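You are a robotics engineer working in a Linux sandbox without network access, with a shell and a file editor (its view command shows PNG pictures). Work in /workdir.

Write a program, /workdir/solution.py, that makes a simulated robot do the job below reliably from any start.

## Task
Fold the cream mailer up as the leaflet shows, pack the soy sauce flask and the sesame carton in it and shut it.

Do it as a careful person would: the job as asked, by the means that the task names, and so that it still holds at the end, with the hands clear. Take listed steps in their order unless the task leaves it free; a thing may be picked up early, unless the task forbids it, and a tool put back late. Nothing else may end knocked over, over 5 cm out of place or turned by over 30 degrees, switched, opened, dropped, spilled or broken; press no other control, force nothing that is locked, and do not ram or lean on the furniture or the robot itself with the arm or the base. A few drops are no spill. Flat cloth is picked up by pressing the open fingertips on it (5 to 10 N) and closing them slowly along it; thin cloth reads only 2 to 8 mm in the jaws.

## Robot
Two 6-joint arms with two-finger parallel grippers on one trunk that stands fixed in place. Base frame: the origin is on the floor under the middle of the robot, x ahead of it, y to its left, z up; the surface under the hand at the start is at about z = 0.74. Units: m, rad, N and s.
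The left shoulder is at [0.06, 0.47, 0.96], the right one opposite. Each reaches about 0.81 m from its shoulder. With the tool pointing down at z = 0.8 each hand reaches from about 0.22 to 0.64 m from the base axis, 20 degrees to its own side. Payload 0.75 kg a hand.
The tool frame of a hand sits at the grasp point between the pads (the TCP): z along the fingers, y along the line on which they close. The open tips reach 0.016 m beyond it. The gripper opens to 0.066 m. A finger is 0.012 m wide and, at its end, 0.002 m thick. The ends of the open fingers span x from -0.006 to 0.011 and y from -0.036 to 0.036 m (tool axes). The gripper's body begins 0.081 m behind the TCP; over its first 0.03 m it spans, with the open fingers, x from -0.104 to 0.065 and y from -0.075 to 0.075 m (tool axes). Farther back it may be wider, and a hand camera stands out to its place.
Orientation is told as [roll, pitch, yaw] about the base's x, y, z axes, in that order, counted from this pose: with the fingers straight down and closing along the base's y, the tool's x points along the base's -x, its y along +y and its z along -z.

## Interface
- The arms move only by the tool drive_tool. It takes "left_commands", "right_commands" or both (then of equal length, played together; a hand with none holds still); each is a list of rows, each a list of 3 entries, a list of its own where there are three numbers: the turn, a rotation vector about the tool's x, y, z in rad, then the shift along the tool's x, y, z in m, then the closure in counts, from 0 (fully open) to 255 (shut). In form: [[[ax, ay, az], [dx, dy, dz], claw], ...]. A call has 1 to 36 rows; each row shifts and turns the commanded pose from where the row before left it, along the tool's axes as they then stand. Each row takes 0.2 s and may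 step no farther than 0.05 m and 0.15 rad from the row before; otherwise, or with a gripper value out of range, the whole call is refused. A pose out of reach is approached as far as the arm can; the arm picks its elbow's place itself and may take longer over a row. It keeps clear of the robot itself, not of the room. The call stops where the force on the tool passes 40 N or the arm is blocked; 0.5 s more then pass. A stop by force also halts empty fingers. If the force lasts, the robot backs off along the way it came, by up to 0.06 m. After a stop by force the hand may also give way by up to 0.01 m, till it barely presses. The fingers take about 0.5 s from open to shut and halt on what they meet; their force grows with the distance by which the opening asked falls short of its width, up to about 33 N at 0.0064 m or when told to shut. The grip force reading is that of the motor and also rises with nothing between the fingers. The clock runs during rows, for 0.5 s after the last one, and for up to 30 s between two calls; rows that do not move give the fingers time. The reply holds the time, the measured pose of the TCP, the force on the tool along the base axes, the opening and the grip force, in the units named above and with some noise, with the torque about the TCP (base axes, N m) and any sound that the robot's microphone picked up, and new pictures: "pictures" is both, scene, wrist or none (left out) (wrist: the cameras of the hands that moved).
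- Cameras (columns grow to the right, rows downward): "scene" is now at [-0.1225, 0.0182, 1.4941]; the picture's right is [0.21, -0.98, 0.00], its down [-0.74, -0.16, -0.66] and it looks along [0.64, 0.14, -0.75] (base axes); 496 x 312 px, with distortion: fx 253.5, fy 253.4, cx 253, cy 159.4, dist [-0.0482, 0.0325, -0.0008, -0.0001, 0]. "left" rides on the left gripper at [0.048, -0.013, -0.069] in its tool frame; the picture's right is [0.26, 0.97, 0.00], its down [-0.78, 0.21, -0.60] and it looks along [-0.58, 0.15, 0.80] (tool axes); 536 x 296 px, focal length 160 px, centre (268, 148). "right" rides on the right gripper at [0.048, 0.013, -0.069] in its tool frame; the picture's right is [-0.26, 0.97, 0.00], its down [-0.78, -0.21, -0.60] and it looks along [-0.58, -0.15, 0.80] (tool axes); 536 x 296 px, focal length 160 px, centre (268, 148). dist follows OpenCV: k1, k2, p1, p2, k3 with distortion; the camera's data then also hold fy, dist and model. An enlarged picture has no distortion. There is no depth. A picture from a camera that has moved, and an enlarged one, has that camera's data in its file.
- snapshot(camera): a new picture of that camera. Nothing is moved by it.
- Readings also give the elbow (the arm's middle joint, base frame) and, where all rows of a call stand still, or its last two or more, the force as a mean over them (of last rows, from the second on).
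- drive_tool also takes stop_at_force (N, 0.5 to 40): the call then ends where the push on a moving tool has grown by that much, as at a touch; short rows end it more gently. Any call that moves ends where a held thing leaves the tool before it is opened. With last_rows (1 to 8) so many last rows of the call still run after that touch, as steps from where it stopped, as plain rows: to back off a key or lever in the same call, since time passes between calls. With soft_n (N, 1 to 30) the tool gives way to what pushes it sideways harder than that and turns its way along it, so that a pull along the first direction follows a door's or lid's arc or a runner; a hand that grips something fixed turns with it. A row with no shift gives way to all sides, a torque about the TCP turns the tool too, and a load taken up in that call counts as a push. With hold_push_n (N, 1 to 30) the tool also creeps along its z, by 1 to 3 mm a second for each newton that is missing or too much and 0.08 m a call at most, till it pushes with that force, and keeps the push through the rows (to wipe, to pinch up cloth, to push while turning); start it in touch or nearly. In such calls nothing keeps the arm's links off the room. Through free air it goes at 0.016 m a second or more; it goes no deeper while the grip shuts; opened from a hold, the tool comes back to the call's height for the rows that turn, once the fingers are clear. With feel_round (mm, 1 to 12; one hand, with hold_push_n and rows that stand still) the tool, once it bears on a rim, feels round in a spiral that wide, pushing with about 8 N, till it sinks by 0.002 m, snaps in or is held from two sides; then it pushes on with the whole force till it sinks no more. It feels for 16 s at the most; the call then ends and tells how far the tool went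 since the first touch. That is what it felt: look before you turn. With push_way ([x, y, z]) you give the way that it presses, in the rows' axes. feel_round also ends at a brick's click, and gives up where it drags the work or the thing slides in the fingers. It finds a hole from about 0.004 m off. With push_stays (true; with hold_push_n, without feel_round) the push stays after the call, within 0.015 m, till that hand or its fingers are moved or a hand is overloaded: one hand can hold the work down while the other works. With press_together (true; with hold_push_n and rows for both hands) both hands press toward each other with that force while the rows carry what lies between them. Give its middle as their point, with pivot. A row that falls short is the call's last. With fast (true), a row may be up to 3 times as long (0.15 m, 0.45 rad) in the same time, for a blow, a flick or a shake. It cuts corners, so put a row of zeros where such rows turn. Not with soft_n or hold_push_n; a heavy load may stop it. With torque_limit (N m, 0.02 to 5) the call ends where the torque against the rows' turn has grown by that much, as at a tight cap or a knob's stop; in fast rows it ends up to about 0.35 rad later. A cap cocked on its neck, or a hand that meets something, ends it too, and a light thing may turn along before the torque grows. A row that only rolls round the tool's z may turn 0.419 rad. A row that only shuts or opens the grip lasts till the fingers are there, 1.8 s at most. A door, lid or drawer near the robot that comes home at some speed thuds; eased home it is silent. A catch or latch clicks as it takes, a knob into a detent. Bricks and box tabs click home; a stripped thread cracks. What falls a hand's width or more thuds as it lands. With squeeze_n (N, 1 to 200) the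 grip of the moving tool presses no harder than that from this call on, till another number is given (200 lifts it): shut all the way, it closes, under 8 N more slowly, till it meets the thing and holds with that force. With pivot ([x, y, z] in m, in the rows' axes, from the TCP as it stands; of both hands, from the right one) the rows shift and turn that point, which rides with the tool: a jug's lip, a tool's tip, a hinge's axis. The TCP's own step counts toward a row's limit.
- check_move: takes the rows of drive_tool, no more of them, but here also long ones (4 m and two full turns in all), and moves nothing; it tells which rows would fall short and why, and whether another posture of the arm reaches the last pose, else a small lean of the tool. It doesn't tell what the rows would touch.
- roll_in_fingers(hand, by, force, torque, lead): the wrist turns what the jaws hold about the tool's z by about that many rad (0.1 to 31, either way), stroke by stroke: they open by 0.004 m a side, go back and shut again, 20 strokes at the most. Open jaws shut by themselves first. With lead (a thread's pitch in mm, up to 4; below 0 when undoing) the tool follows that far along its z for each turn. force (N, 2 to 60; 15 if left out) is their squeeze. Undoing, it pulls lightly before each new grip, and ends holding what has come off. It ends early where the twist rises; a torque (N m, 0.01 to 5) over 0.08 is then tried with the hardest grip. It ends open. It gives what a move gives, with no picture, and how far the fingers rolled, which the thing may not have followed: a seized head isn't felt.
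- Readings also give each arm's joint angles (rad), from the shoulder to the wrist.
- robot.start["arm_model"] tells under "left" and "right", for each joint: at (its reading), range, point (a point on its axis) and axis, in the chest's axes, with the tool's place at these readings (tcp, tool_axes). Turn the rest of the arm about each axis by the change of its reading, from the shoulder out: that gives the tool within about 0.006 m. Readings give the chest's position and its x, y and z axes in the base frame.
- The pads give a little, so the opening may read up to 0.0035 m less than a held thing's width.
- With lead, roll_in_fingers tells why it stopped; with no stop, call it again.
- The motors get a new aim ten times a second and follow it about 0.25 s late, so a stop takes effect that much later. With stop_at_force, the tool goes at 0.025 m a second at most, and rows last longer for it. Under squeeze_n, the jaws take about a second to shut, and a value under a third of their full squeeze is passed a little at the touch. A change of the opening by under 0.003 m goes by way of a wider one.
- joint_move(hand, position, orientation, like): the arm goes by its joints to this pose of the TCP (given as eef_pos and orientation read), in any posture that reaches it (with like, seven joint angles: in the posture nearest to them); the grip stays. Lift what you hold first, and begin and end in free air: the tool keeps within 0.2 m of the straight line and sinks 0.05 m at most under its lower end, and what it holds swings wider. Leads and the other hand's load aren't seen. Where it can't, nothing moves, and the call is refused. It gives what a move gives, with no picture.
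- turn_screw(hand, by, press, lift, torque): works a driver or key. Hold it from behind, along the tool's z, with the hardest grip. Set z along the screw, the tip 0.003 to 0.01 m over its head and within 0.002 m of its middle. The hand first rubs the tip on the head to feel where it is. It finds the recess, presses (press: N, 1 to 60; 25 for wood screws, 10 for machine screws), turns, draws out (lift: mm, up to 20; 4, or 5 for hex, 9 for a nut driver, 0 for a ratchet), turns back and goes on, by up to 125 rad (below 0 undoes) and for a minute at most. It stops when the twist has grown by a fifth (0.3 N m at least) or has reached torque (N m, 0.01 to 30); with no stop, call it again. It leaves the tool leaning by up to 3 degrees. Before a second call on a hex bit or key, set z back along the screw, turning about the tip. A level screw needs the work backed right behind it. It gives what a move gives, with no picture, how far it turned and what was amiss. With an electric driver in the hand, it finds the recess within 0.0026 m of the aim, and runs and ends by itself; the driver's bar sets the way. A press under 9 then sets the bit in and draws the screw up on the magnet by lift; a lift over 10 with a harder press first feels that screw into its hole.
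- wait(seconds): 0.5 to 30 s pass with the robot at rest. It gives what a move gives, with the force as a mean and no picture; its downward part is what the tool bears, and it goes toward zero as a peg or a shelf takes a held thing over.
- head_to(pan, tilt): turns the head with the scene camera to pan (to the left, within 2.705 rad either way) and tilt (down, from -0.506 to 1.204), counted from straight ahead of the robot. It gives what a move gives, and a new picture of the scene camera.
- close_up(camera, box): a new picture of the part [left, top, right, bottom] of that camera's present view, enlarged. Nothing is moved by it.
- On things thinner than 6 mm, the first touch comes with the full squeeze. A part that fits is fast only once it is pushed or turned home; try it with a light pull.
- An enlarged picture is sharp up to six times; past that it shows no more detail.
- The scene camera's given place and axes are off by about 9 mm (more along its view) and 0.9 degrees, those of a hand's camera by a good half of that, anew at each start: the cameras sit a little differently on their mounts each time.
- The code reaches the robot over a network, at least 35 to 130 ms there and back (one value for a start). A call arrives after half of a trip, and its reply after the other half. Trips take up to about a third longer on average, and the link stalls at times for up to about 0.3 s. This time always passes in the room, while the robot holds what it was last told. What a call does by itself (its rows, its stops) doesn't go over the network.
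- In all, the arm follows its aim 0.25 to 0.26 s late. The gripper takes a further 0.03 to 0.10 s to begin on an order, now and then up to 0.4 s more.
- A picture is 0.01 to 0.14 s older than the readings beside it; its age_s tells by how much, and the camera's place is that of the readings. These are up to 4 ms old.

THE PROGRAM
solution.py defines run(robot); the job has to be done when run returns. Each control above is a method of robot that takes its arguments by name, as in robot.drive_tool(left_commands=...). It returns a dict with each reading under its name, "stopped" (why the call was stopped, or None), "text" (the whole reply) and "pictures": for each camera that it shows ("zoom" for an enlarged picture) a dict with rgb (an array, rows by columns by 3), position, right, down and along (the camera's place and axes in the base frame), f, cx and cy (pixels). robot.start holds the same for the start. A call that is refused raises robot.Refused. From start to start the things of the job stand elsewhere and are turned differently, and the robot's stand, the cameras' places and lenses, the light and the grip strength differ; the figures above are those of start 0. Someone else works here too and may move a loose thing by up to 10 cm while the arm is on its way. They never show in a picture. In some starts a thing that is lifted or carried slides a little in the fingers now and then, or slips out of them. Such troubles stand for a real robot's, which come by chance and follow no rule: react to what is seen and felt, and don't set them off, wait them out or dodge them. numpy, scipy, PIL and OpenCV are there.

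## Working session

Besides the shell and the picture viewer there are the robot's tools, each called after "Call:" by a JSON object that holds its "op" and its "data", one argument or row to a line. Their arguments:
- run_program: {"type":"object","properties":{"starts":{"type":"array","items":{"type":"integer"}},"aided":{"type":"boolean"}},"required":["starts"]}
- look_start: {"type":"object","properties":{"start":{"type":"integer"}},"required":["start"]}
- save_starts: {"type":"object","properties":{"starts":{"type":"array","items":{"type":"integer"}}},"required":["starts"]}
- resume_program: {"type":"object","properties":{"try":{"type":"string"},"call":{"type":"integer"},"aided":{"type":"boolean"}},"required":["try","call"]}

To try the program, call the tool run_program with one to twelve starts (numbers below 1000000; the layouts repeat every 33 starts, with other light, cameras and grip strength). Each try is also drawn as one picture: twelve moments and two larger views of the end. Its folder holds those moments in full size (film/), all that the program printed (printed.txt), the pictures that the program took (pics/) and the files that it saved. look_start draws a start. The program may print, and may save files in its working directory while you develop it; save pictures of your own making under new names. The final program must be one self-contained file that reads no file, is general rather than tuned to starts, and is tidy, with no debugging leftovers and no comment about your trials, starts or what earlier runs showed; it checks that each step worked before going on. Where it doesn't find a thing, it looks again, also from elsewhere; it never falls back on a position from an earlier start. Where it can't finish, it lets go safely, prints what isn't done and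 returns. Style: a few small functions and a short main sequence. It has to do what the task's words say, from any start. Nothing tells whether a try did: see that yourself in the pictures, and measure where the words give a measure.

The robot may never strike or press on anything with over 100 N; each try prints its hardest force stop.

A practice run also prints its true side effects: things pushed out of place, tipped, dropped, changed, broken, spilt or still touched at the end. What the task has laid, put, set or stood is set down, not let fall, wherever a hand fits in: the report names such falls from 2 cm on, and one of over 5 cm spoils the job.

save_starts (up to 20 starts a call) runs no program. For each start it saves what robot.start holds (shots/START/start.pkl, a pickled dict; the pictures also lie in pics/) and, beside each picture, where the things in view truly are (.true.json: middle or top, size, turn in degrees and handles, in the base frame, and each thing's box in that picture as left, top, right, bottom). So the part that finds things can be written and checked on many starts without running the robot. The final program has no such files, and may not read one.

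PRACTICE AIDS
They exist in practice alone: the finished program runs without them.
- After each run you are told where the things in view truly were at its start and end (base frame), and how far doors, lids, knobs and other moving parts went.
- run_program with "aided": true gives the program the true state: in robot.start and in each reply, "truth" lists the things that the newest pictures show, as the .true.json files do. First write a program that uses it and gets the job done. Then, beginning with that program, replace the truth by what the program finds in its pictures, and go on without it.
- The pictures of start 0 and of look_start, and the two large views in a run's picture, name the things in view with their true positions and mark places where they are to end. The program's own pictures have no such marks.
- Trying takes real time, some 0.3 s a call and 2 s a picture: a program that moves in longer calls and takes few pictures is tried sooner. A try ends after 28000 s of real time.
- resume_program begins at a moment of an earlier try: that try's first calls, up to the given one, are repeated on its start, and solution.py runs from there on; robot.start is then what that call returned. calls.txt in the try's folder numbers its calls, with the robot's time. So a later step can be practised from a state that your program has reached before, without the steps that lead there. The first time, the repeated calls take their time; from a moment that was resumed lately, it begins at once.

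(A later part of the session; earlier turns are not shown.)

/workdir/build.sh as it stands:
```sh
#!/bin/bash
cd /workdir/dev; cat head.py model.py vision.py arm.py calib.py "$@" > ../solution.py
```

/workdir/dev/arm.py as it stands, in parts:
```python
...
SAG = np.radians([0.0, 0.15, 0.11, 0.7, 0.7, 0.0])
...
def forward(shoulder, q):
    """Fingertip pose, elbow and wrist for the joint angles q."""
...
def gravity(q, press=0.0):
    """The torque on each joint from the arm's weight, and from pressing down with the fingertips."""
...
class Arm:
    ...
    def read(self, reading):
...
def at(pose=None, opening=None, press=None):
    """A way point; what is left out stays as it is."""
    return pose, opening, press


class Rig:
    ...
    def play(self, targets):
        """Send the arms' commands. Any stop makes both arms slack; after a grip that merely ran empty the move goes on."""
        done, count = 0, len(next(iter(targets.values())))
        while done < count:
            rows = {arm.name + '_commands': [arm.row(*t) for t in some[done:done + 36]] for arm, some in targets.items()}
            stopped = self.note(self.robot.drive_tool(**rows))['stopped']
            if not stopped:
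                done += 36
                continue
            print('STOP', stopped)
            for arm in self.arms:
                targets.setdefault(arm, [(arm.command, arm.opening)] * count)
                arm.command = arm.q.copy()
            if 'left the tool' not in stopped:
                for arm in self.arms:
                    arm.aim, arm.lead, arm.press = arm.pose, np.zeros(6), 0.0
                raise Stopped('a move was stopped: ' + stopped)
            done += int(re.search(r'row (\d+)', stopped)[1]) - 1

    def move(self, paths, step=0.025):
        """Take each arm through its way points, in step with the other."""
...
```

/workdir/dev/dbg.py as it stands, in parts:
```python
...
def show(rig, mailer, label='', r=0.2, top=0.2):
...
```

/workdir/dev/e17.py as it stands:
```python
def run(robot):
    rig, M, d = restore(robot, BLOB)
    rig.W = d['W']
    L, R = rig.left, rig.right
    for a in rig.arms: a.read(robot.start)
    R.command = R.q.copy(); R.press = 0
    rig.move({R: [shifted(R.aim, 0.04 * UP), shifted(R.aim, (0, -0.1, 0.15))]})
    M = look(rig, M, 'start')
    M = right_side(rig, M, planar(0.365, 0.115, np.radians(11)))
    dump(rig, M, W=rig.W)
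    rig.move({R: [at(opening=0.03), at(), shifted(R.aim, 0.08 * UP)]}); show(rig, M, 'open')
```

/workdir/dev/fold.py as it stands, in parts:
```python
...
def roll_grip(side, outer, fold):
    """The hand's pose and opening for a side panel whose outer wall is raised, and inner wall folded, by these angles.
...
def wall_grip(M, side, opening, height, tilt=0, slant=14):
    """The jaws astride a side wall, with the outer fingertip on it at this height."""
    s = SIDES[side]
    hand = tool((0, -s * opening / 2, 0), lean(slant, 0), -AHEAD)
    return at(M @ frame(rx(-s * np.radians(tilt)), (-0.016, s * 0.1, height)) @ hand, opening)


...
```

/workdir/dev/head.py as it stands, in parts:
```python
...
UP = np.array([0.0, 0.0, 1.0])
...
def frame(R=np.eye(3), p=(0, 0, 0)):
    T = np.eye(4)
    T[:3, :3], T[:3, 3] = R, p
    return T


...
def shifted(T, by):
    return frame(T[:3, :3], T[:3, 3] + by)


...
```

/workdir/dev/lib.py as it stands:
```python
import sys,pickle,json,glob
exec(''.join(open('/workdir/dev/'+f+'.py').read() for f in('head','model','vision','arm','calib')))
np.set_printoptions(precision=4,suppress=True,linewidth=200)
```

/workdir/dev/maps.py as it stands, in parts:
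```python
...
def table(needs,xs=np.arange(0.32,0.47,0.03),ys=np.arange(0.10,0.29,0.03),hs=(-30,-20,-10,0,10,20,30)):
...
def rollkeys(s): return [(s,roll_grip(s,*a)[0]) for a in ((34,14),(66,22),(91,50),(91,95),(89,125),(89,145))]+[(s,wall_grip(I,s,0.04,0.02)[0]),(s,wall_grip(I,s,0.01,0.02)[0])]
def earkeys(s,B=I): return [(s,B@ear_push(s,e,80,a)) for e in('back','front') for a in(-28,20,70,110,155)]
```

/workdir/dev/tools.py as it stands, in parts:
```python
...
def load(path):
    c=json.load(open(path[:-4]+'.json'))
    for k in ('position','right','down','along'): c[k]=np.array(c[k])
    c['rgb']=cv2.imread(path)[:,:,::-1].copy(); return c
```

View /tmp/a.png

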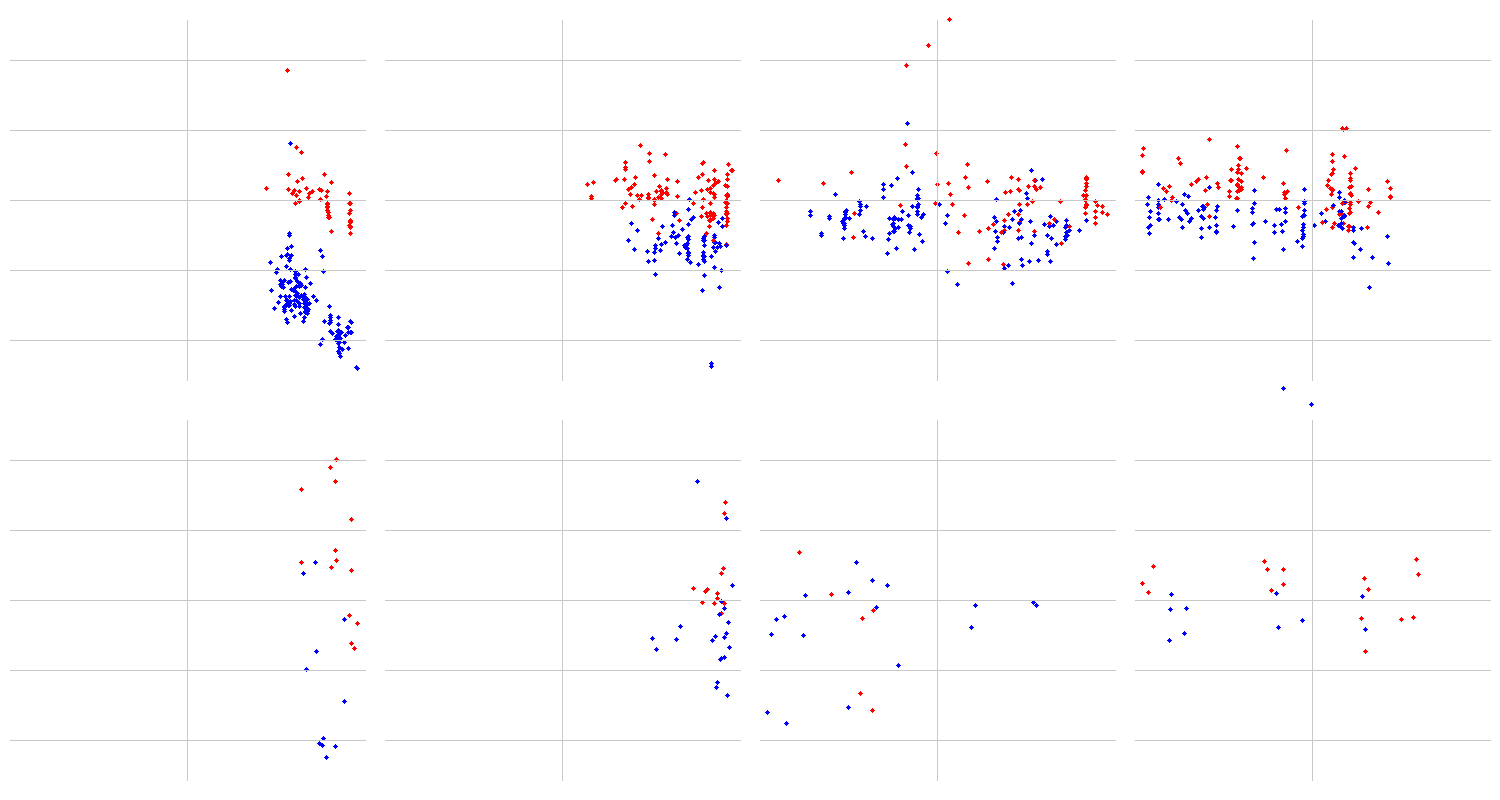

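```bash
cd /workdir && cat > /tmp/d3.py <<'E'
exec(open('/workdir/dev/lib.py').read())
import pickle,sys
np.set_printoptions(precision=1,suppress=True,linewidth=200)
for run in sys.argv[2:]:
  D=pickle.load(open(glob.glob('runs/%s*'%run)[0]+'/data.pkl','rb')); last=None
  print(run)
  for n,c,q,f,t,p,l in D:
    if n==sys.argv[1]:
        if last is None or np.abs(c-last).max()>1e-6:
            tq=c-l+SAG*gravity(q,p)
            print(np.degrees(q),np.degrees(c-q),np.degrees(l),f,p,'miss mm',(forward(np.zeros(3),q)[0]-forward(np.zeros(3),tq)[0])[:3,3]*1000)
        last=c
E
python3 /tmp/d3.py right 043 044 045 046; python3 /tmp/d3.py left 044 046
```

```text
043
[  5.2 -26.9 123.3   3.3  81.2  11.1] [-0.1 -0.7 -0.  -0.   0.2 -0. ] [-0.1 -0.8  0.5  0.2  0.2 -0.3] [4.5 0.  1.3] 0.0 miss mm [-0.6  0.8  1.3]
[ 52.5  42.4  87.5  23.7  30.3 -40.4] [-0.1 -0.2  0.  -0.  -0.4 -0. ] [ 0.1  0.8  0.3  0.2 -0.2 -0.3] [0.7 0.4 4.6] 2.0 miss mm [-1.7  1.6  0.9]
[ 52.5  42.5  87.4  23.3  30.3 -39.7] [ 0.1  1.1  0.7 -0.3  0.3 -0.2] [ 0.1  0.8  0.3  0.2 -0.2 -0.3] [-1.4 -1.5 16.3] 20.0 miss mm [ 0.1  0.  -0.6]
[ 52.7  30.2  83.3  16.7  45.8 -31.3] [ 0.  -2.3 -0.3  0.5 -0.3 -0.6] [ 0.1 -0.8 -0.5 -0.2  0.2  0.3] [ 0.5  0.  -4.9] 0.0 miss mm [1.7 1.  0.3]
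[  42.3   56.8   67.1  116.2   44.5 -109. ] [-0.2 -0.7 -0.8 -0.3  0.1  0.6] [ 0.1  0.8 -0.5 -0.2 -0.2  0.3] [-6.5 -4.9  3. ] 0.0 miss mm [-2.6  2.4  0.5]
[  43.7   54.2   72.   121.7   43.3 -118.3] [ 0.6 -0.8  0.7 -0.7 -0.3  0.4] [ 0.1  0.8 -0.5  0.2 -0.2 -0.3] [7.4 6.8 3.7] 6.0 miss mm [ 9.9 -1.5  0. ]
[  42.3   54.2   79.   131.8   56.3 -129.7] [-0.  -0.2  0.2  0.7  0.5 -0.3] [-0.1  0.8  0.5  0.2  0.2 -0.3] [2.  2.  3.4] 0.0 miss mm [ 0.3 -0.1  4.6]
[  43.8   53.2   73.2  120.9   43.1 -117.4] [ 0.5 -1.3 -0.5 -0.5 -0.2  0.1] [ 0.1 -0.8 -0.5 -0.2 -0.2  0.3] [ 0.  -3.   0.9] 7.0 miss mm [ 5.  -2.7  0.9]
[  47.6   49.3   81.5  133.5   40.7 -141.3] [ 0.9 -1.5  0.1 -0.5 -0.1 -1. ] [ 0.1 -0.8 -0.5  0.2 -0.2 -0.3] [ 7.2  5.  -0.2] 7.0 miss mm [12.  -4.2  2.9]
[  46.3   50.5   78.8  127.8   41.6 -133.1] [-0.1 -0.3 -1.2  0.1  0.5 -0.1] [-0.1  0.8 -0.5 -0.2  0.2  0.3] [-5.4 -6.6  3. ] 0.0 miss mm [-0.5 -0.7  1.3]
[  38.5   38.   101.9  127.    52.5 -140.7] [ 0.2 -2.   0.2  0.6  0.1 -0.7] [-0.1 -0.8  0.5 -0.2  0.2 -0.3] [ 5.8  4.2 -5.9] 0.0 miss mm [-0.2 -1.3  0.5]
[ 54.7  40.4  91.5  22.5  27.3 -36.1] [-0.   0.  -0.3  0.1 -0.3 -0.2] [ 0.1  0.8  0.3  0.2 -0.2 -0.3] [-1.6 -3.3  7. ] 2.0 miss mm [-1.6 -0.1  0.8]
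[ 54.7  40.5  91.4  22.4  27.5 -36.1] [ 0.1  1.2  0.7 -0.2  0.3 -0.1] [ 0.1  0.8  0.3  0.2 -0.2 -0.3] [ 0.2  0.5 13.8] 20.0 miss mm [-0.1 -0.  -0.3]
044
[ 54.6  40.6  91.3  22.5  27.8 -36. ] [ 0.2  1.1  0.8 -0.3 -0.  -0.1] [ 0.1  0.8  0.3  0.2 -0.2 -0.3] [-0.4  0.3 16.6] 20.0 miss mm [-0.3 -0.  -0.4]
045
[ 46.    9.7 106.2  21.2  41.7 -39.9] [ 0.2  0.3  0.6 -0.7  0.5  0. ] [-0.1 -0.8  0.5 -0.   0.2 -0.3] [ 4.4  5.  -1.2] 0.0 miss mm [ 6.   4.4 20.6]
[ 43.   38.7  85.4  90.3  28.7 -21.3] [ 4.1  2.  -0.5 -1.5  0.1 -0.8] [ 0.1  0.8 -0.5 -0.2 -0.2  0.3] [ -1.8 -14.2   4. ] 0.0 miss mm [ 41.9 -20.9  31.9]
[ 34.5  24.   96.7  76.9  46.9 -16.4] [ 0.2  0.5 -0.1 -1.6  0.2  0.6] [-0.1 -0.8  0.5 -0.2  0.2  0.3] [ 5.2  5.  -1.8] 0.0 miss mm [ 3.8  0.2 25.7]
[ 47.4  36.8  89.6  82.8  44.2 -17.6] [ 0.4  1.9 -0.5 -1.8  0.6  0.7] [ 0.1  0.8 -0.5 -0.2  0.2  0.3] [-5.2 -6.6  1.2] 0.0 miss mm [ 8.8  5.2 28.8]
[ 37.2  18.2 107.1  81.3  45.3 -21.2] [ 0.2  0.4  0.1 -2.   0.3  1. ] [-0.1 -0.8  0.5 -0.2  0.2  0.3] [ 4.6  5.2 -2.3] 0.0 miss mm [ 5.   1.4 23. ]
[ 31.5  32.8 122.1 121.   43.8 -71.4] [ 2.1  1.6 -0.7 -1.6 -0.6  0.5] [ 0.1  0.8 -0.5  0.2 -0.2  0.3] [ -2.  -10.7   1.7] 0.0 miss mm [20.9 -6.9 18.6]
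[ 39.2  27.6 118.  117.4  38.8 -59.9] [-0.2  1.7 -0.4 -1.3 -0.5  0.4] [ 0.1  0.6 -0.5  0.2 -0.2  0.3] [-2.4 -3.4  1.2] 0.0 miss mm [ 5.7  7.9 24. ]
[60.2 38.9 81.4  3.5 31.2 58.5] [ 0.3  1.7 -0.  -0.1  0.4 -0.7] [ 0.1  0.8 -0.5 -0.2  0.2  0.3] [-4.  -7.7  1.1] 0.0 miss mm [ 8.5  9.9 28.2]
[ 64.3  52.3  55.9 -10.5  59.3  66.4] [ 0.1  1.2  1.2 -0.1 -0.7 -0.7] [ 0.1  0.8 -0.5 -0.2  0.2  0.3] [ -4.7 -11.3   0.7] 0.0 miss mm [ 7.3 12.  29.6]
[ 63.8  51.4  58.6 -10.7  57.6  66.4] [ 0.1 -0.4  1.4  0.1 -0.4 -1. ] [-0.1 -0.8  0.5 -0.2 -0.2  0.1] [ 5.1 12.4 -2.4] 0.0 miss mm [ 8.4  9.9 25.7]
[ 63.7  50.5  60.2 -10.8  56.7  65.7] [-0.  -0.3  1.2  0.1 -0.4 -0.6] [-0.1 -0.8  0.5 -0.2 -0.2 -0.1] [ 4.9 12.8 -2.9] 0.0 miss mm [ 7.7 10.1 26.3]
[ 63.6  50.   61.1 -10.9  56.4  65.7] [-0.1 -0.4  1.5  0.1 -0.6 -0.8] [-0.1 -0.8  0.5 -0.2 -0.2 -0.3] [ 5.4 12.3 -2.6] 0.0 miss mm [ 7.4 10.4 26.2]
[ 63.4  49.5  62.2 -10.9  55.8  65.7] [-0.1 -0.3  1.2  0.1 -0.4 -0.8] [-0.1 -0.8  0.5 -0.2 -0.2 -0.3] [ 5.  11.6 -3.4] 0.0 miss mm [ 7.2 10.  25.7]
[63.2 42.9 58.8 -9.7 65.4 63.6] [ 0.1 -0.3  0.2  0.6  0.2 -1.3] [-0.1 -0.8 -0.5  0.2  0.2 -0.3] [ 0.5  0.1 -4.1] 0.0 miss mm [ 7.3  6.6 26. ]
046
[ 46.4  10.5 106.8  20.8  41.8 -39.7] [-0.1 -0.5  0.  -0.3  0.5 -0.1] [-0.1 -0.8  0.5 -0.   0.2 -0.3] [ 4.3  4.6 -1.3] 0.0 miss mm [1.3 2.4 9.9]
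[ 47.1  40.1  85.9  88.8  29.1 -21.8] [ 0.1  0.6 -0.8  0.1 -0.4 -0.3] [ 0.1  0.8 -0.5 -0.2 -0.2  0.3] [-5.3 -7.   1.9] 0.0 miss mm [-0.1  2.  11.6]
[ 34.9  25.1  97.1  75.9  46.6 -15.7] [-0.1 -0.7 -0.2 -0.5  0.4  0. ] [-0.1 -0.8  0.5 -0.2  0.2  0.3] [ 4.9  5.  -2.3] 0.0 miss mm [ 0.2  0.3 10.1]
[ 46.7  38.9  88.5  80.6  45.4 -16.5] [ 0.6  0.5 -0.6 -0.2  0.4 -0. ] [ 0.1  0.8 -0.5 -0.2  0.2  0.3] [-4.4 -6.6  2.1] 0.0 miss mm [ 7.4  0.  11.1]
[ 37.   20.5 105.9  79.5  46.3 -20.5] [-0.1 -1.  -0.  -0.8  0.5  0.4] [-0.1 -0.8  0.5 -0.2  0.2  0.3] [ 5.   5.2 -2.9] 0.0 miss mm [1.2 0.6 7.6]
[ 33.1  34.3 121.7 119.6  43.8 -71.1] [ 0.2  0.5 -0.6 -0.2 -0.1  0.1] [ 0.1  0.8 -0.5  0.2 -0.2  0.3] [-4.4 -2.8  2.5] 0.0 miss mm [4.2 2.1 8. ]
[ 38.9  28.9 118.2 116.3  38.5 -59.5] [ 0.   0.4 -0.6 -0.3 -0.1  0. ] [ 0.1  0.6 -0.5  0.2 -0.2  0.3] [-3.8 -4.5  1.5] 0.0 miss mm [2.8 3.1 9.4]
[59.4 40.  81.4  4.5 31.1 56.4] [ 0.8  0.7 -0.2 -0.4  0.6 -0.1] [ 0.1  0.8 -0.5 -0.2  0.2  0.3] [-2.5 -6.4  4.2] 0.0 miss mm [11.   5.1 17.3]
[ 64.   53.1  57.2 -10.4  58.6  64.9] [ 0.2  0.4 -0.1 -0.  -0.3 -0.1] [ 0.1  0.8 -0.5 -0.2  0.2  0.3] [ -6.1 -12.    4.2] 0.0 miss mm [ 4.9  4.9 14.9]
[ 63.7  52.2  59.5 -10.5  56.9  64.9] [-0.1 -1.2  0.4  0.   0.  -0.5] [-0.1 -0.8  0.5 -0.2 -0.2  0. ] [ 5.6 12.6 -2.2] 0.0 miss mm [ 4.2  5.4 12.5]
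[ 63.5  51.6  60.5 -10.4  56.6  64.4] [-0.1 -1.4  0.8 -0.1 -0.3 -0.3] [-0.1 -0.8  0.5 -0.2 -0.2 -0.2] [ 5.5 11.8  0.3] 0.0 miss mm [ 3.9  5.7 12.2]
[ 63.4  50.9  62.1 -10.3  55.5  65. ] [-0.1 -1.1  0.4 -0.3  0.1 -1.1] [-0.1 -0.8  0.5 -0.2 -0.2 -0.3] [ 5.  12.5 -0.4] 0.0 miss mm [ 2.7  6.3 12.4]
[ 63.4  50.4  62.9 -10.4  55.1  65.3] [-0.3 -1.1  0.5 -0.3  0.1 -1.3] [-0.1 -0.8  0.5 -0.2 -0.2 -0.3] [ 4.2 12.2  0.5] 0.0 miss mm [ 1.8  7.4 13.5]
[63.1 44.1 59.6 -9.4 65.1 62.1] [-0.1 -1.5 -0.7  0.4  0.3 -0.7] [-0.1 -0.8 -0.5  0.2  0.2 -0.3] [ 0.2 -0.3 -3.7] 0.0 miss mm [2.6 2.5 8.6]
044
[ -1.7  29.9 135.4 -91.9  62.2  80.5] [-1.1  0.2  0.  -0.6 -0.1  0.1] [-0.1  0.8  0.5 -0.2 -0.2  0.3] [1.  4.6 4. ] 0.0 miss mm [0.7 4.5 1.2]
[-26.1  14.2 134.  -49.3  15.7  25.9] [-0.4 -0.7 -0.5 -0.5 -0.4  0.3] [-0.1 -0.8 -0.5  0.2 -0.2 -0.3] [-0.9  2.3 -0.1] 0.0 miss mm [4.7 0.3 6. ]
[-38.   20.6 125.8  16.5  20.3 -43.8] [-0.2 -0.  -0.4  0.8 -0.2 -0.8] [-0.1  0.8 -0.5  0.2  0.2 -0.3] [-1.7  2.5  2.8] 0.0 miss mm [ 1.8 -0.7  1.2]
[-37.4  20.4 126.2  16.7  20.5 -43.7] [ 0.2 -1.1  0.7 -0.1 -1.1  0.5] [ 0.1 -0.3  0.5 -0.2 -0.2  0.3] [-2.7  1.2  1. ] 0.0 miss mm [ 1.1 -0.5  1.1]
[-36.7  19.6 126.8  17.1  19.2 -43.4] [ 0.1 -1.1  0.5 -0.6 -0.2  1. ] [ 0.1 -0.8  0.5 -0.2 -0.2  0.3] [ 4.8 -2.9 -4.6] 0.0 miss mm [ 4.5 -2.6  5. ]
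[-36.   19.3 127.   15.2  19.  -41.1] [-0.1 -0.9  0.7  1.1 -0.1 -0.7] [ 0.1 -0.8  0.5 -0.2 -0.2  0.3] [ 3.6 -4.2 -4.5] 0.0 miss mm [ 4.7 -3.9  6. ]
[-36.1  19.3 127.3  16.4  19.  -41.8] [ 0.3 -1.   0.6 -0.2 -0.3  0.5] [ 0.1 -0.8  0.5 -0.2 -0.2  0.3] [-1.2  1.5 -0.2] 0.0 miss mm [ 3.4 -4.5  5.3]
[-35.6   6.5 124.5   9.   33.9 -33.3] [-0.1 -0.8 -0.4  0.3  0.  -0.3] [ 0.1 -0.8 -0.5 -0.2  0.2  0.3] [-0.4 -0.9 -4.5] 0.0 miss mm [ 4.3 -2.5  7.3]
046
[-35.3  18.  129.2  15.3  18.1 -39.6] [-0.5  0.3 -1.3  1.   0.5 -1.7] [ 0.1 -0.8  0.5 -0.2 -0.2  0.3] [ 2.4 -2.1  0. ] 0.0 miss mm [-1.9  3.   6.7]
[-52.7   8.4 124.4  19.2  38.5 -76.9] [-0.3  1.8 -2.3 -0.2  1.  -0.4] [-0.1  0.8 -0.5  0.2  0.2 -0.3] [-2.   3.2 -0.5] 0.0 miss mm [-1.   3.7  5.3]
[-52.7  19.3 126.6  26.4  27.5 -86.8] [-0.2  1.4 -1.2 -1.1  0.6  1.5] [-0.1  0.8  0.5  0.2 -0.2 -0.3] [-0.4  0.4  2.6] 10.0 miss mm [-3.   7.   0.2]
```

```bash
cd /workdir && python3 - <<'E'
import re
s=open('dev/arm.py').read()
s=s.replace("arm.command = arm.q.copy()\n            if 'left the tool'","arm.command = arm.q - SAG * gravity(arm.q)\n            if 'left the tool'")
open('dev/arm.py','w').write(s)
s=open('dev/e17.py').read()
s=s.replace("R.command = R.q.copy(); R.press = 0","R.command = R.q - SAG * gravity(R.q); R.press = 0; L.command = L.command - SAG * gravity(L.q)")
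s=s.replace("    rig.move({R: [at(opening=0.03), at(), shifted(R.aim, 0.08 * UP)]}); show(rig, M, 'open')\n","")
open('dev/e17.py','w').write(s)
E
./build.sh fold.py dbg.py state_044.py e17.py
cat > /tmp/it.py <<'E'
exec(open('/workdir/dev/lib.py').read())
t=json.load(open(glob.glob('shots/1/pics/*scene*.true.json')[0]))
t=t if isinstance(t,list) else t.get('things',t)
for e in t: print({k:v for k,v in e.items() if k!='box'})
for n in range(20):
    t=json.load(open(glob.glob(f'shots/{n}/pics/*scene*.true.json')[0])); t=t if isinstance(t,list) else t.get('things',t)
    d={e['name']:e for e in t}
    s=''
    for k in d:
        if 'flask' in k or 'carton' in k or 'board' in k:
            c=np.array(d[k]['centre']); s+=' | %s %s %4.0f r=%.2f'%(k[-6:],c[:2].round(3),d[k]['yaw'],np.hypot(c[0]-0.06,c[1]+0.47))
    print(n,s)
E
python3 /tmp/it.py
```

```text
{'name': 'cream mailer', 'centre': [0.362, 0.128, 0.741], 'size': [0.196, 0.118, 0.003], 'yaw': -91.0, 'tilt': 0, 'foot_top_z': [0.74, 0.743]}
{'name': 'soy sauce flask', 'centre': [0.405, -0.341, 0.759], 'size': [0.05, 0.119, 0.022], 'yaw': 124.0, 'tilt': 0, 'foot_top_z': [0.748, 0.77]}
{'name': 'cream mailer inside', 'top': [0.366, 0.128, 0.743], 'size': [0.152, 0.091], 'yaw': -91.0}
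{'name': 'sesame carton', 'centre': [0.357, -0.268, 0.758], 'size': [0.052, 0.085, 0.02], 'yaw': 117.0, 'tilt': 0, 'foot_top_z': [0.748, 0.768]}
{'name': 'cream mailer front wall', 'centre': [0.269, 0.129, 0.741], 'moves': 'turns', 'axis': [0.01, 1.0, 0.0], 'pivot': [0.303, 0.129, 0.741], 'now': 0.0, 'shut_open': [90.0, 0.0]}
{'name': 'cream mailer right outer wall', 'centre': [0.36, -0.004, 0.741], 'moves': 'turns', 'axis': [-1.0, 0.01, 0.0], 'pivot': [0.361, 0.03, 0.741], 'now': -0.0, 'shut_open': [90.0, 0.0]}
{'name': 'cream mailer back wall', 'centre': [0.454, 0.127, 0.741], 'moves': 'turns', 'axis': [-0.01, -1.0, 0.0], 'pivot': [0.421, 0.128, 0.741], 'now': -0.0, 'shut_open': [90.0, 0.0]}
{'name': 'cream mailer right front ear', 'centre': [0.269, 0.008, 0.741], 'handles': [[0.273, -0.013, 0.741]], 'moves': 'turns', 'axis': [-1.0, 0.01, 0.0], 'pivot': [0.268, 0.034, 0.741], 'now': -0.0, 'shut_open': [90.0, 0.0]}
{'name': 'cream mailer right wall top', 'centre': [0.36, -0.041, 0.741], 'moves': 'turns', 'axis': [-1.0, 0.01, 0.0], 'pivot': [0.36, -0.037, 0.741], 'now': 0.0, 'shut_open': [90.0, 0.0]}
{'name': 'cream mailer right back ear', 'centre': [0.452, 0.006, 0.741], 'handles': [[0.448, -0.015, 0.741]], 'moves': 'turns', 'axis': [-1.0, 0.01, 0.0], 'pivot': [0.454, 0.032, 0.741], 'now': 0.0, 'shut_open': [90.0, 0.0]}
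{'name': 'cream mailer left outer wall', 'centre': [0.363, 0.26, 0.741], 'moves': 'turns', 'axis': [1.0, -0.01, 0.0], 'pivot': [0.363, 0.226, 0.741], 'now': -0.0, 'shut_open': [90.0, 0.0]}
{'name': 'cream mailer left front ear', 'centre': [0.272, 0.25, 0.741], 'handles': [[0.276, 0.271, 0.741]], 'moves': 'turns', 'axis': [1.0, -0.01, 0.0], 'pivot': [0.269, 0.224, 0.741], 'now': -0.0, 'shut_open': [90.0, 0.0]}
{'name': 'yellow board', 'centre': [0.384, -0.304, 0.744], 'size': [0.17, 0.17, 0.008], 'yaw': 121.0, 'tilt': 0, 'foot_top_z': [0.74, 0.748]}
{'name': 'cream mailer left back ear', 'centre': [0.454, 0.249, 0.741], 'handles': [[0.45, 0.269, 0.741]], 'moves': 'turns', 'axis': [1.0, -0.01, 0.0], 'pivot': [0.456, 0.222, 0.741], 'now': 0.0, 'shut_open': [90.0, 0.0]}
{'name': 'cream mailer right inner wall', 'centre': [0.36, -0.077, 0.741], 'handles': [[0.36, -0.102, 0.741]], 'moves': 'turns', 'axis': [-1.0, 0.01, 0.0], 'pivot': [0.36, -0.044, 0.741], 'now': 0.0, 'shut_open': [90.0, 0.0]}
{'name': 'cream mailer left wall top', 'centre': [0.363, 0.297, 0.741], 'moves': 'turns', 'axis': [1.0, -0.01, 0.0], 'pivot': [0.363, 0.293, 0.741], 'now': 0.0, 'shut_open': [90.0, 0.0]}
0  |  flask [ 0.408 -0.181]   -7 r=0.45 | carton [ 0.494 -0.194]  -14 r=0.51 |  board [ 0.449 -0.191]  -10 r=0.48
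1  |  flask [ 0.405 -0.341]  124 r=0.37 | carton [ 0.357 -0.268]  117 r=0.36 |  board [ 0.384 -0.304]  121 r=0.36
2  |  flask [ 0.397 -0.285]   99 r=0.38 | carton [ 0.385 -0.199]   92 r=0.42 |  board [ 0.394 -0.242]   96 r=0.40
3  |  flask [ 0.358 -0.365]   99 r=0.32 | carton [ 0.346 -0.279]   92 r=0.34
4  |  flask [ 0.468 -0.222] -159 r=0.48 | carton [ 0.387 -0.251] -166 r=0.39 |  board [ 0.427 -0.233] -162 r=0.44
5  |  flask [ 0.447 -0.108] -126 r=0.53 | carton [ 0.395 -0.178] -133 r=0.44 |  board [ 0.419 -0.14 ] -129 r=0.49
6  |  flask [ 0.357 -0.133] -113 r=0.45 | carton [ 0.323 -0.212] -120 r=0.37 |  board [ 0.338 -0.17 ] -116 r=0.41
7  |  flask [ 0.392 -0.279] -145 r=0.38 | carton [ 0.32  -0.327] -152 r=0.30
8  |  flask [ 0.384 -0.302]  -20 r=0.36 | carton [ 0.464 -0.334]  -27 r=0.43 |  board [ 0.422 -0.321]  -23 r=0.39
9  |  flask [ 0.619 -0.222] -172 r=0.61 | carton [ 0.533 -0.233] -179 r=0.53 |  board [ 0.577 -0.224] -175 r=0.57
10  |  flask [ 0.444 -0.21 ] -160 r=0.46 | carton [ 0.362 -0.239] -167 r=0.38
11  |  flask [ 0.33  -0.306]   91 r=0.32 | carton [ 0.329 -0.22 ]   84 r=0.37 |  board [ 0.332 -0.264]   88 r=0.34
12  |  flask [ 0.422 -0.269] -176 r=0.41 | carton [ 0.336 -0.274]  177 r=0.34 |  board [ 0.38  -0.269] -179 r=0.38
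13  |  flask [ 0.36  -0.224]  -10 r=0.39 | carton [ 0.446 -0.241]  -17 r=0.45 |  board [ 0.402 -0.236]  -13 r=0.41
14  |  flask [ 0.352 -0.257]  -13 r=0.36 | carton [ 0.437 -0.278]  -20 r=0.42
15  |  flask [ 0.431 -0.308]   77 r=0.40 | carton [ 0.452 -0.224]   70 r=0.46
16  |  flask [ 0.403 -0.256]  170 r=0.40 | carton [ 0.317 -0.24 ]  163 r=0.34
17  |  flask [ 0.342 -0.347]   82 r=0.31 | carton [ 0.356 -0.261]   75 r=0.36 |  board [ 0.352 -0.305]   79 r=0.34
18  |  flask [ 0.431 -0.107]  165 r=0.52 | carton [ 0.347 -0.084]  158 r=0.48 |  board [ 0.39  -0.093]  162 r=0.50
19  |  flask [ 0.383 -0.254]  119 r=0.39 | carton [ 0.342 -0.177]  112 r=0.41 |  board [ 0.366 -0.214]  116 r=0.40
```

Call:
{"op": "resume_program", "data": {
  "try": "044_start1",
  "call": 140,
  "aided": true
}}

```text
start 1: the program crashed; ended at 299 s after 15 calls; force stops 1, the hardest at 55 N; side effects: mailer left side is still touched; mailer left inner is still touched; ml sesame is still touched; picture: runs/047_start1/film.png
truly, at the start (base frame, m): cream mailer middle [0.362, 0.128, 0.741], turned -91.0 degrees; soy sauce flask middle [0.405, -0.341, 0.759], turned 124.0 degrees; cream mailer inside top [0.366, 0.128, 0.743], turned -91.0 degrees; sesame carton middle [0.357, -0.268, 0.758], turned 117.0 degrees; cream mailer front wall middle [0.269, 0.129, 0.741], turned to 0.0 degrees (shut 90.0, open 0.0); cream mailer right outer wall middle [0.36, -0.004, 0.741], turned to -0.0 degrees (shut 90.0, open 0.0); cream mailer back wall middle [0.454, 0.127, 0.741], turned to -0.0 degrees (shut 90.0, open 0.0); cream mailer right front ear middle [0.269, 0.008, 0.741], turned to -0.0 degrees (shut 90.0, open 0.0); cream mailer right wall top middle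 [0.36, -0.041, 0.741], turned to 0.0 degrees (shut 90.0, open 0.0); cream mailer right back ear middle [0.452, 0.006, 0.741], turned to 0.0 degrees (shut 90.0, open 0.0); cream mailer left outer wall middle [0.363, 0.26, 0.741], turned to -0.0 degrees (shut 90.0, open 0.0); cream mailer left front ear middle [0.272, 0.25, 0.741], turned to -0.0 degrees (shut 90.0, open 0.0); yellow board middle [0.384, -0.304, 0.744], turned 121.0 degrees; cream mailer left back ear middle [0.454, 0.249, 0.741], turned to 0.0 degrees (shut 90.0, open 0.0); cream mailer right inner wall middle [0.36, -0.077, 0.741], turned to 0.0 degrees (shut 90.0, open 0.0); cream mailer left wall top middle [0.363, 0.297, 0.741], turned to 0.0 degrees (shut 90.0, open 0.0)
truly, at the end (base frame, m): cream mailer middle [0.351, 0.123, 0.806], turned -81.0 degrees; soy sauce flask middle [0.405, -0.341, 0.759], turned 124.0 degrees; cream mailer inside top [0.355, 0.124, 0.808], turned -81.0 degrees; sesame carton middle [0.357, -0.268, 0.758], turned 117.0 degrees; cream mailer left front ear middle [0.303, 0.212, 0.84], turned to 89.5 degrees (shut 90.0, open 0.0); cream mailer left inner wall middle [0.337, 0.214, 0.842], turned to 99.8 degrees (shut 90.0, open 0.0); cream mailer left outer wall middle [0.336, 0.22, 0.84], turned to 89.7 degrees (shut 90.0, open 0.0); cream mailer left wall top middle [0.337, 0.217, 0.874], turned to 80.6 degrees (shut 90.0, open 0.0); cream mailer right inner wall middle [0.384, -0.079, 0.805], turned to 0.3 degrees (shut 90.0, open 0.0); cream mailer front wall middle [0.292, 0.114, 0.84], turned to 86.9 degrees (shut 90.0, open 0.0); cream mailer left lid wing middle [0.4, 0.244, 0.931], turned to 0.6 degrees (shut 90.0, open 0.0); cream mailer back wall middle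 [0.412, 0.133, 0.839], turned to 85.9 degrees (shut 90.0, open 0.0); cream mailer right wall top middle [0.378, -0.043, 0.805], turned to 0.1 degrees (shut 90.0, open 0.0); yellow board middle [0.384, -0.304, 0.744], turned 121.0 degrees; cream mailer lid middle [0.418, 0.134, 0.93], turned to 1.2 degrees (shut 90.0, open 0.0); cream mailer right outer wall middle [0.372, -0.007, 0.806], turned to -0.5 degrees (shut 90.0, open 0.0)
truly, parts that move: cream mailer front wall turns from 90 (shut) to 0 (open) degrees: 0 at the start, 0 to 87 on the way, 86.9 at the end; cream mailer right outer wall turns from 90 (shut) to 0 (open) degrees: -0 at the start, -0.6 to -0 on the way, -0.5 at the end; cream mailer back wall turns from 90 (shut) to 0 (open) degrees: -0 at the start, -0 to 86 on the way, 85.9 at the end; cream mailer right front ear turns from 90 (shut) to 0 (open) degrees: -0 at the start, -6.8 to 146.6 on the way, 86.6 at the end; cream mailer right wall top turns from 90 (shut) to 0 (open) degrees: 0 at the start, 0 to 0.1 on the way, 0.1 at the end; cream mailer right back ear turns from 90 (shut) to 0 (open) degrees: 0 at the start, -10.5 to 142.9 on the way, 84.2 at the end; cream mailer left outer wall turns from 90 (shut) to 0 (open) degrees: -0 at the start, -0 to 89.7 on the way, 89.7 at the end; cream mailer left front ear turns from 90 (shut) to 0 (open) degrees: -0 at the start, -0 to 89.5 on the way, 89.5 at the end
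0 start |  @376,176,742 -11/0 Lfe=90 Linner=100 Louter=90 Ltop=81 Lbe=90 front=87 back=86 | L [-18  97  27] R [  15 -285  152]
1 aloft |  @351,125,807 10/0 Lfe=90 Linner=100 Louter=90 Ltop=81 Lbe=90 front=87 back=86 Rfe=-7 | L [-21  96  27] R [ -52 -228   87]
2 back ear |  @355,127,807 11/0 Lfe=90 Rbe=142 Linner=100 Louter=90 Ltop=81 Lbe=90 back=86 front=87 Rfe=-7 | L [-18  96  27] R [ 36 -64  23]
3 ear done |  @354,125,807 10/0 Lfe=90 Linner=100 Louter=90 Ltop=81 Lbe=90 front=87 Rbe=84 Rfe=-7 | L [-21  96  27] R [  21 -164   95]
4 front ear |  @351,123,806 9/1 Lfe=90 Rfe=147 Linner=100 Louter=90 Ltop=81 Lbe=90 Rbe=84 front=87 back=86 | L [-22  95  27] R [-38 -67  24]
5 ear done |  @351,123,806 9/1 Lfe=90 Linner=100 Louter=90 Ltop=81 Lbe=90 front=87 Rfe=87 Rbe=84 | L [-21  96  27] R [ -23 -163   95]
STOP stopped in row 11 (right hand): the force on the tool passed its limit at 55 N (the readings are from after the stop); the commanded pose is now the measured one
Traceback (most recent call last):
  File "solution.py", line 881, in run
    M = right_side(rig, M, planar(0.365, 0.115, np.radians(11)))
  File "solution.py", line 788, in right_side
    get_under(rig, R, aloft, -5)
    ~~~~~~~~~^^^^^^^^^^^^^^^^^^^
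  File "solution.py", line 741, in get_under
    rig.move({arm: [at(shifted(under, 0.065 * out + 0.07 * UP), SHUT), shifted(under, 0.065 * out), under]})
    ~~~~~~~~^^^^^^^^^^^^^^^^^^^^^^^^^^^^^^^^^^^^^^^^^^^^^^^^^^^^^^^^^^^^^^^^^^^^^^^^^^^^^^^^^^^^^^^^^^^^^^^^
  File "solution.py", line 452, in move
    self.play(rows)
    ~~~~~~~~~^^^^^^
  File "solution.py", line 436, in play
    raise Stopped('a move was stopped: ' + stopped)
<run_path>.Stopped: a move was stopped: stopped in row 11 (right hand): the force on the tool passed its limit at 55 N (the readings are from after the stop); the commanded pose is now the measured one
```

```bash
cd /workdir && cat > /tmp/m.py <<'E'
exec(open('/workdir/dev/maps.py').read())
for lift in (0.065,0.10,0.12):
    B=frame(p=(0,0,lift))
    print(lift)
    table(earkeys('right',B)+[('right',B@roll_grip('right',-5,0)[0]),('left',B@wall_grip(I,'left',0.01,0.02)[0])],xs=np.arange(0.32,0.45,0.03),ys=np.arange(0.07,0.2,0.03),hs=(-10,0,10,20,30))
table(rollkeys('right'),xs=np.arange(0.32,0.45,0.03),ys=np.arange(0.07,0.2,0.03),hs=(-10,0,10,20,30))
E
python3 /tmp/m.py
```

```text
0.065
               h=-10           |           h=0            |           h=10           |           h=20           |           h=30          
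      0.07 0.10 0.13 0.16 0.19 | 0.07 0.10 0.13 0.16 0.19 | 0.07 0.10 0.13 0.16 0.19 | 0.07 0.10 0.13 0.16 0.19 | 0.07 0.10 0.13 0.16 0.19
0.44  11Rs  8Rs  5Rs  3Rs  3Rs | 16R1 13R1 10R1  6R1  0R1 |  1R1   r1   rr   rr   rr |   rr   rr   rr   rr   rr |   rr   rr   rr   rr   rr
0.41  10Rs  7Rs  4Rs  1Rs  0Rs | 19Rs 16Rs 14Rs 12R1  8R1 |  9R1  6R1  1R1   rr   rr |   rr   rr   rr   rr   rr |   rr   rr   rr   rr   rr
0.38   7R3  4R3  1R3   r3   r3 | 17Rs 15Rs 12Rs 10Rs  9Rs | 15R1 12R1  8R1  4R1   r1 |  0R1   rr   rr   rr   rr |   rr   rr   rr   rr   rr
0.35    r3   r3   r3   r3   r3 | 16Rs 14Rs 11Rs  8Rs  7Rs | 20R1 17R1 14R1 10R1  5R1 |  8R1  4R1   r1   rr   rr |   rr   rr   rr   rr   rr
0.32    r3   r3   r3   r3   r3 | 16Rs 13Rs 10Rs  7Rs  4Rs | 23Rs 21Rs 19R1 15R1 11R1 | 14R1 11R1  6R1  0R1   rr |   r1   rr   rr   rr   rr
0.1
               h=-10           |           h=0            |           h=10           |           h=20           |           h=30          
      0.07 0.10 0.13 0.16 0.19 | 0.07 0.10 0.13 0.16 0.19 | 0.07 0.10 0.13 0.16 0.19 | 0.07 0.10 0.13 0.16 0.19 | 0.07 0.10 0.13 0.16 0.19
0.44  10Rs  7Rs  5Rs  4Rs  2Rs | 20R1 17R1 13R1  9R1  3R1 |  5R1   rr   rr   rr   rr |   rr   rr   rr   rr   rr |   rr   rr   rr   rr   rr
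0.41   8Rs  5Rs  3Rs  1Rs  1Rs | 18Rs 16Rs 15Rs 14Rs 11Rs | 13R1  9R1  4R1   rr   rr |   rr   rr   rr   rr   rr |   rr   rr   rr   rr   rr
0.38   7Rs  4Rs  1Rs   rs   r3 | 16Rs 14Rs 12Rs 11Rs 10Rs | 19R1 16R1 12R1  7R1   rr |  3R1   rr   rr   rr   rr |   rr   rr   rr   rr   rr
0.35   0R3   r3   r3   r3   r3 | 15Rs 12Rs 10Rs  8Rs  7Rs | 24R1 21R1 18R1 14R1  9R1 | 12R1  7R1   rr   rr   rr |   rr   rr   rr   rr   rr
0.32    r3   r3   r3   r3   rs | 14Rs 11Rs  8Rs  6Rs  4Rs | 23Rs 20Rs 19Rs 17Rs 15R1 | 18R1 14R1 10R1  4R1   rr |  1Rr   rr   rr   rr   rr
0.12
               h=-10           |           h=0            |           h=10           |           h=20           |           h=30          
      0.07 0.10 0.13 0.16 0.19 | 0.07 0.10 0.13 0.16 0.19 | 0.07 0.10 0.13 0.16 0.19 | 0.07 0.10 0.13 0.16 0.19 | 0.07 0.10 0.13 0.16 0.19
0.44   9Rs  7Rs  6Rs  3Rs  0Rs | 21Rs 19R1 15R1 11R1  3Rr |  6R1   rr   rr   rr   rr |   rr   rr   rr   rr   rr |   rr   rr   rr   rr   rr
0.41   7Rs  5Rs  3Rs  2Rs   rs | 19Rs 17Rs 15Rs 12Rs 10Rs | 15R1 11R1  5Rr   rr   rr |   rr   rr   rr   rr   rr |   rr   rr   rr   rr   rr
0.38   6Rs  3Rs  1Rs   rs   r3 | 16Rs 14Rs 13Rs 11Rs  8Rs | 21R1 18R1 14R1  9R1   rr |  4Rr   rr   rr   rr   rr |   rr   rr   rr   rr   rr
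0.35   2R3   r3   r3   r3   r3 | 14Rs 12Rs 10Rs  9Rs  7Rs | 25Rs 23R1 20R1 16R1 10R1 | 14R1  9R1   rr   rr   rr |   rr   rr   rr   rr   rr
0.32    r3   r3   r3   rs   rs | 13Rs 10Rs  8Rs  6Rs  5Rs | 23Rs 21Rs 19Rs 18Rs 16Rs | 20R1 16R1 12R1  5Rr   rr |  0Rr   rr   rr   rr   rr
               h=-10           |           h=0            |           h=10           |           h=20           |           h=30          
      0.07 0.10 0.13 0.16 0.19 | 0.07 0.10 0.13 0.16 0.19 | 0.07 0.10 0.13 0.16 0.19 | 0.07 0.10 0.13 0.16 0.19 | 0.07 0.10 0.13 0.16 0.19
0.44    rs   rs   rr   rr   rr |  5Rs  5Rs   rr   rr   rr | 13R1  6R1   rr   rr   rr | 12R1  5R1   rr   rr   rr | 10R1  3R1   rr   rr   rr
0.41    rs   rs   rs   rr   rr |  3Rs  2Rs  2Rs   rr   rr | 13Rs 11R1  3R1   rr   rr | 16R1 10R1  2R1   rr   rr | 15R1  9R1   rr   rr   rr
0.38    rs   rs   rs   rr   rr |  1Rs   rs   rs   rr   rr | 10Rs  9Rs  8R1   rr   rr | 18Rs 14R1  8R1   rr   rr | 19R1 13R1  6R1   rr   rr
0.35    rs   rs   r3   r3   rr |  0Rs   rs   rs   rs   rr |  7Rs  7Rs  6Rs  3R1   rr | 15Rs 16Rs 12R1  3R1   rr | 22R1 17R1 11R1  2R1   rr
0.32    r3   r3   r3   r3   rr |   rs   rs   rs   rs   rr |  4Rs  5Rs  3Rs  3Rs   rr | 11Rs 13Rs 14Rs  8R1   rr | 20Rs 19R1 14R1  7R1   rr
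```

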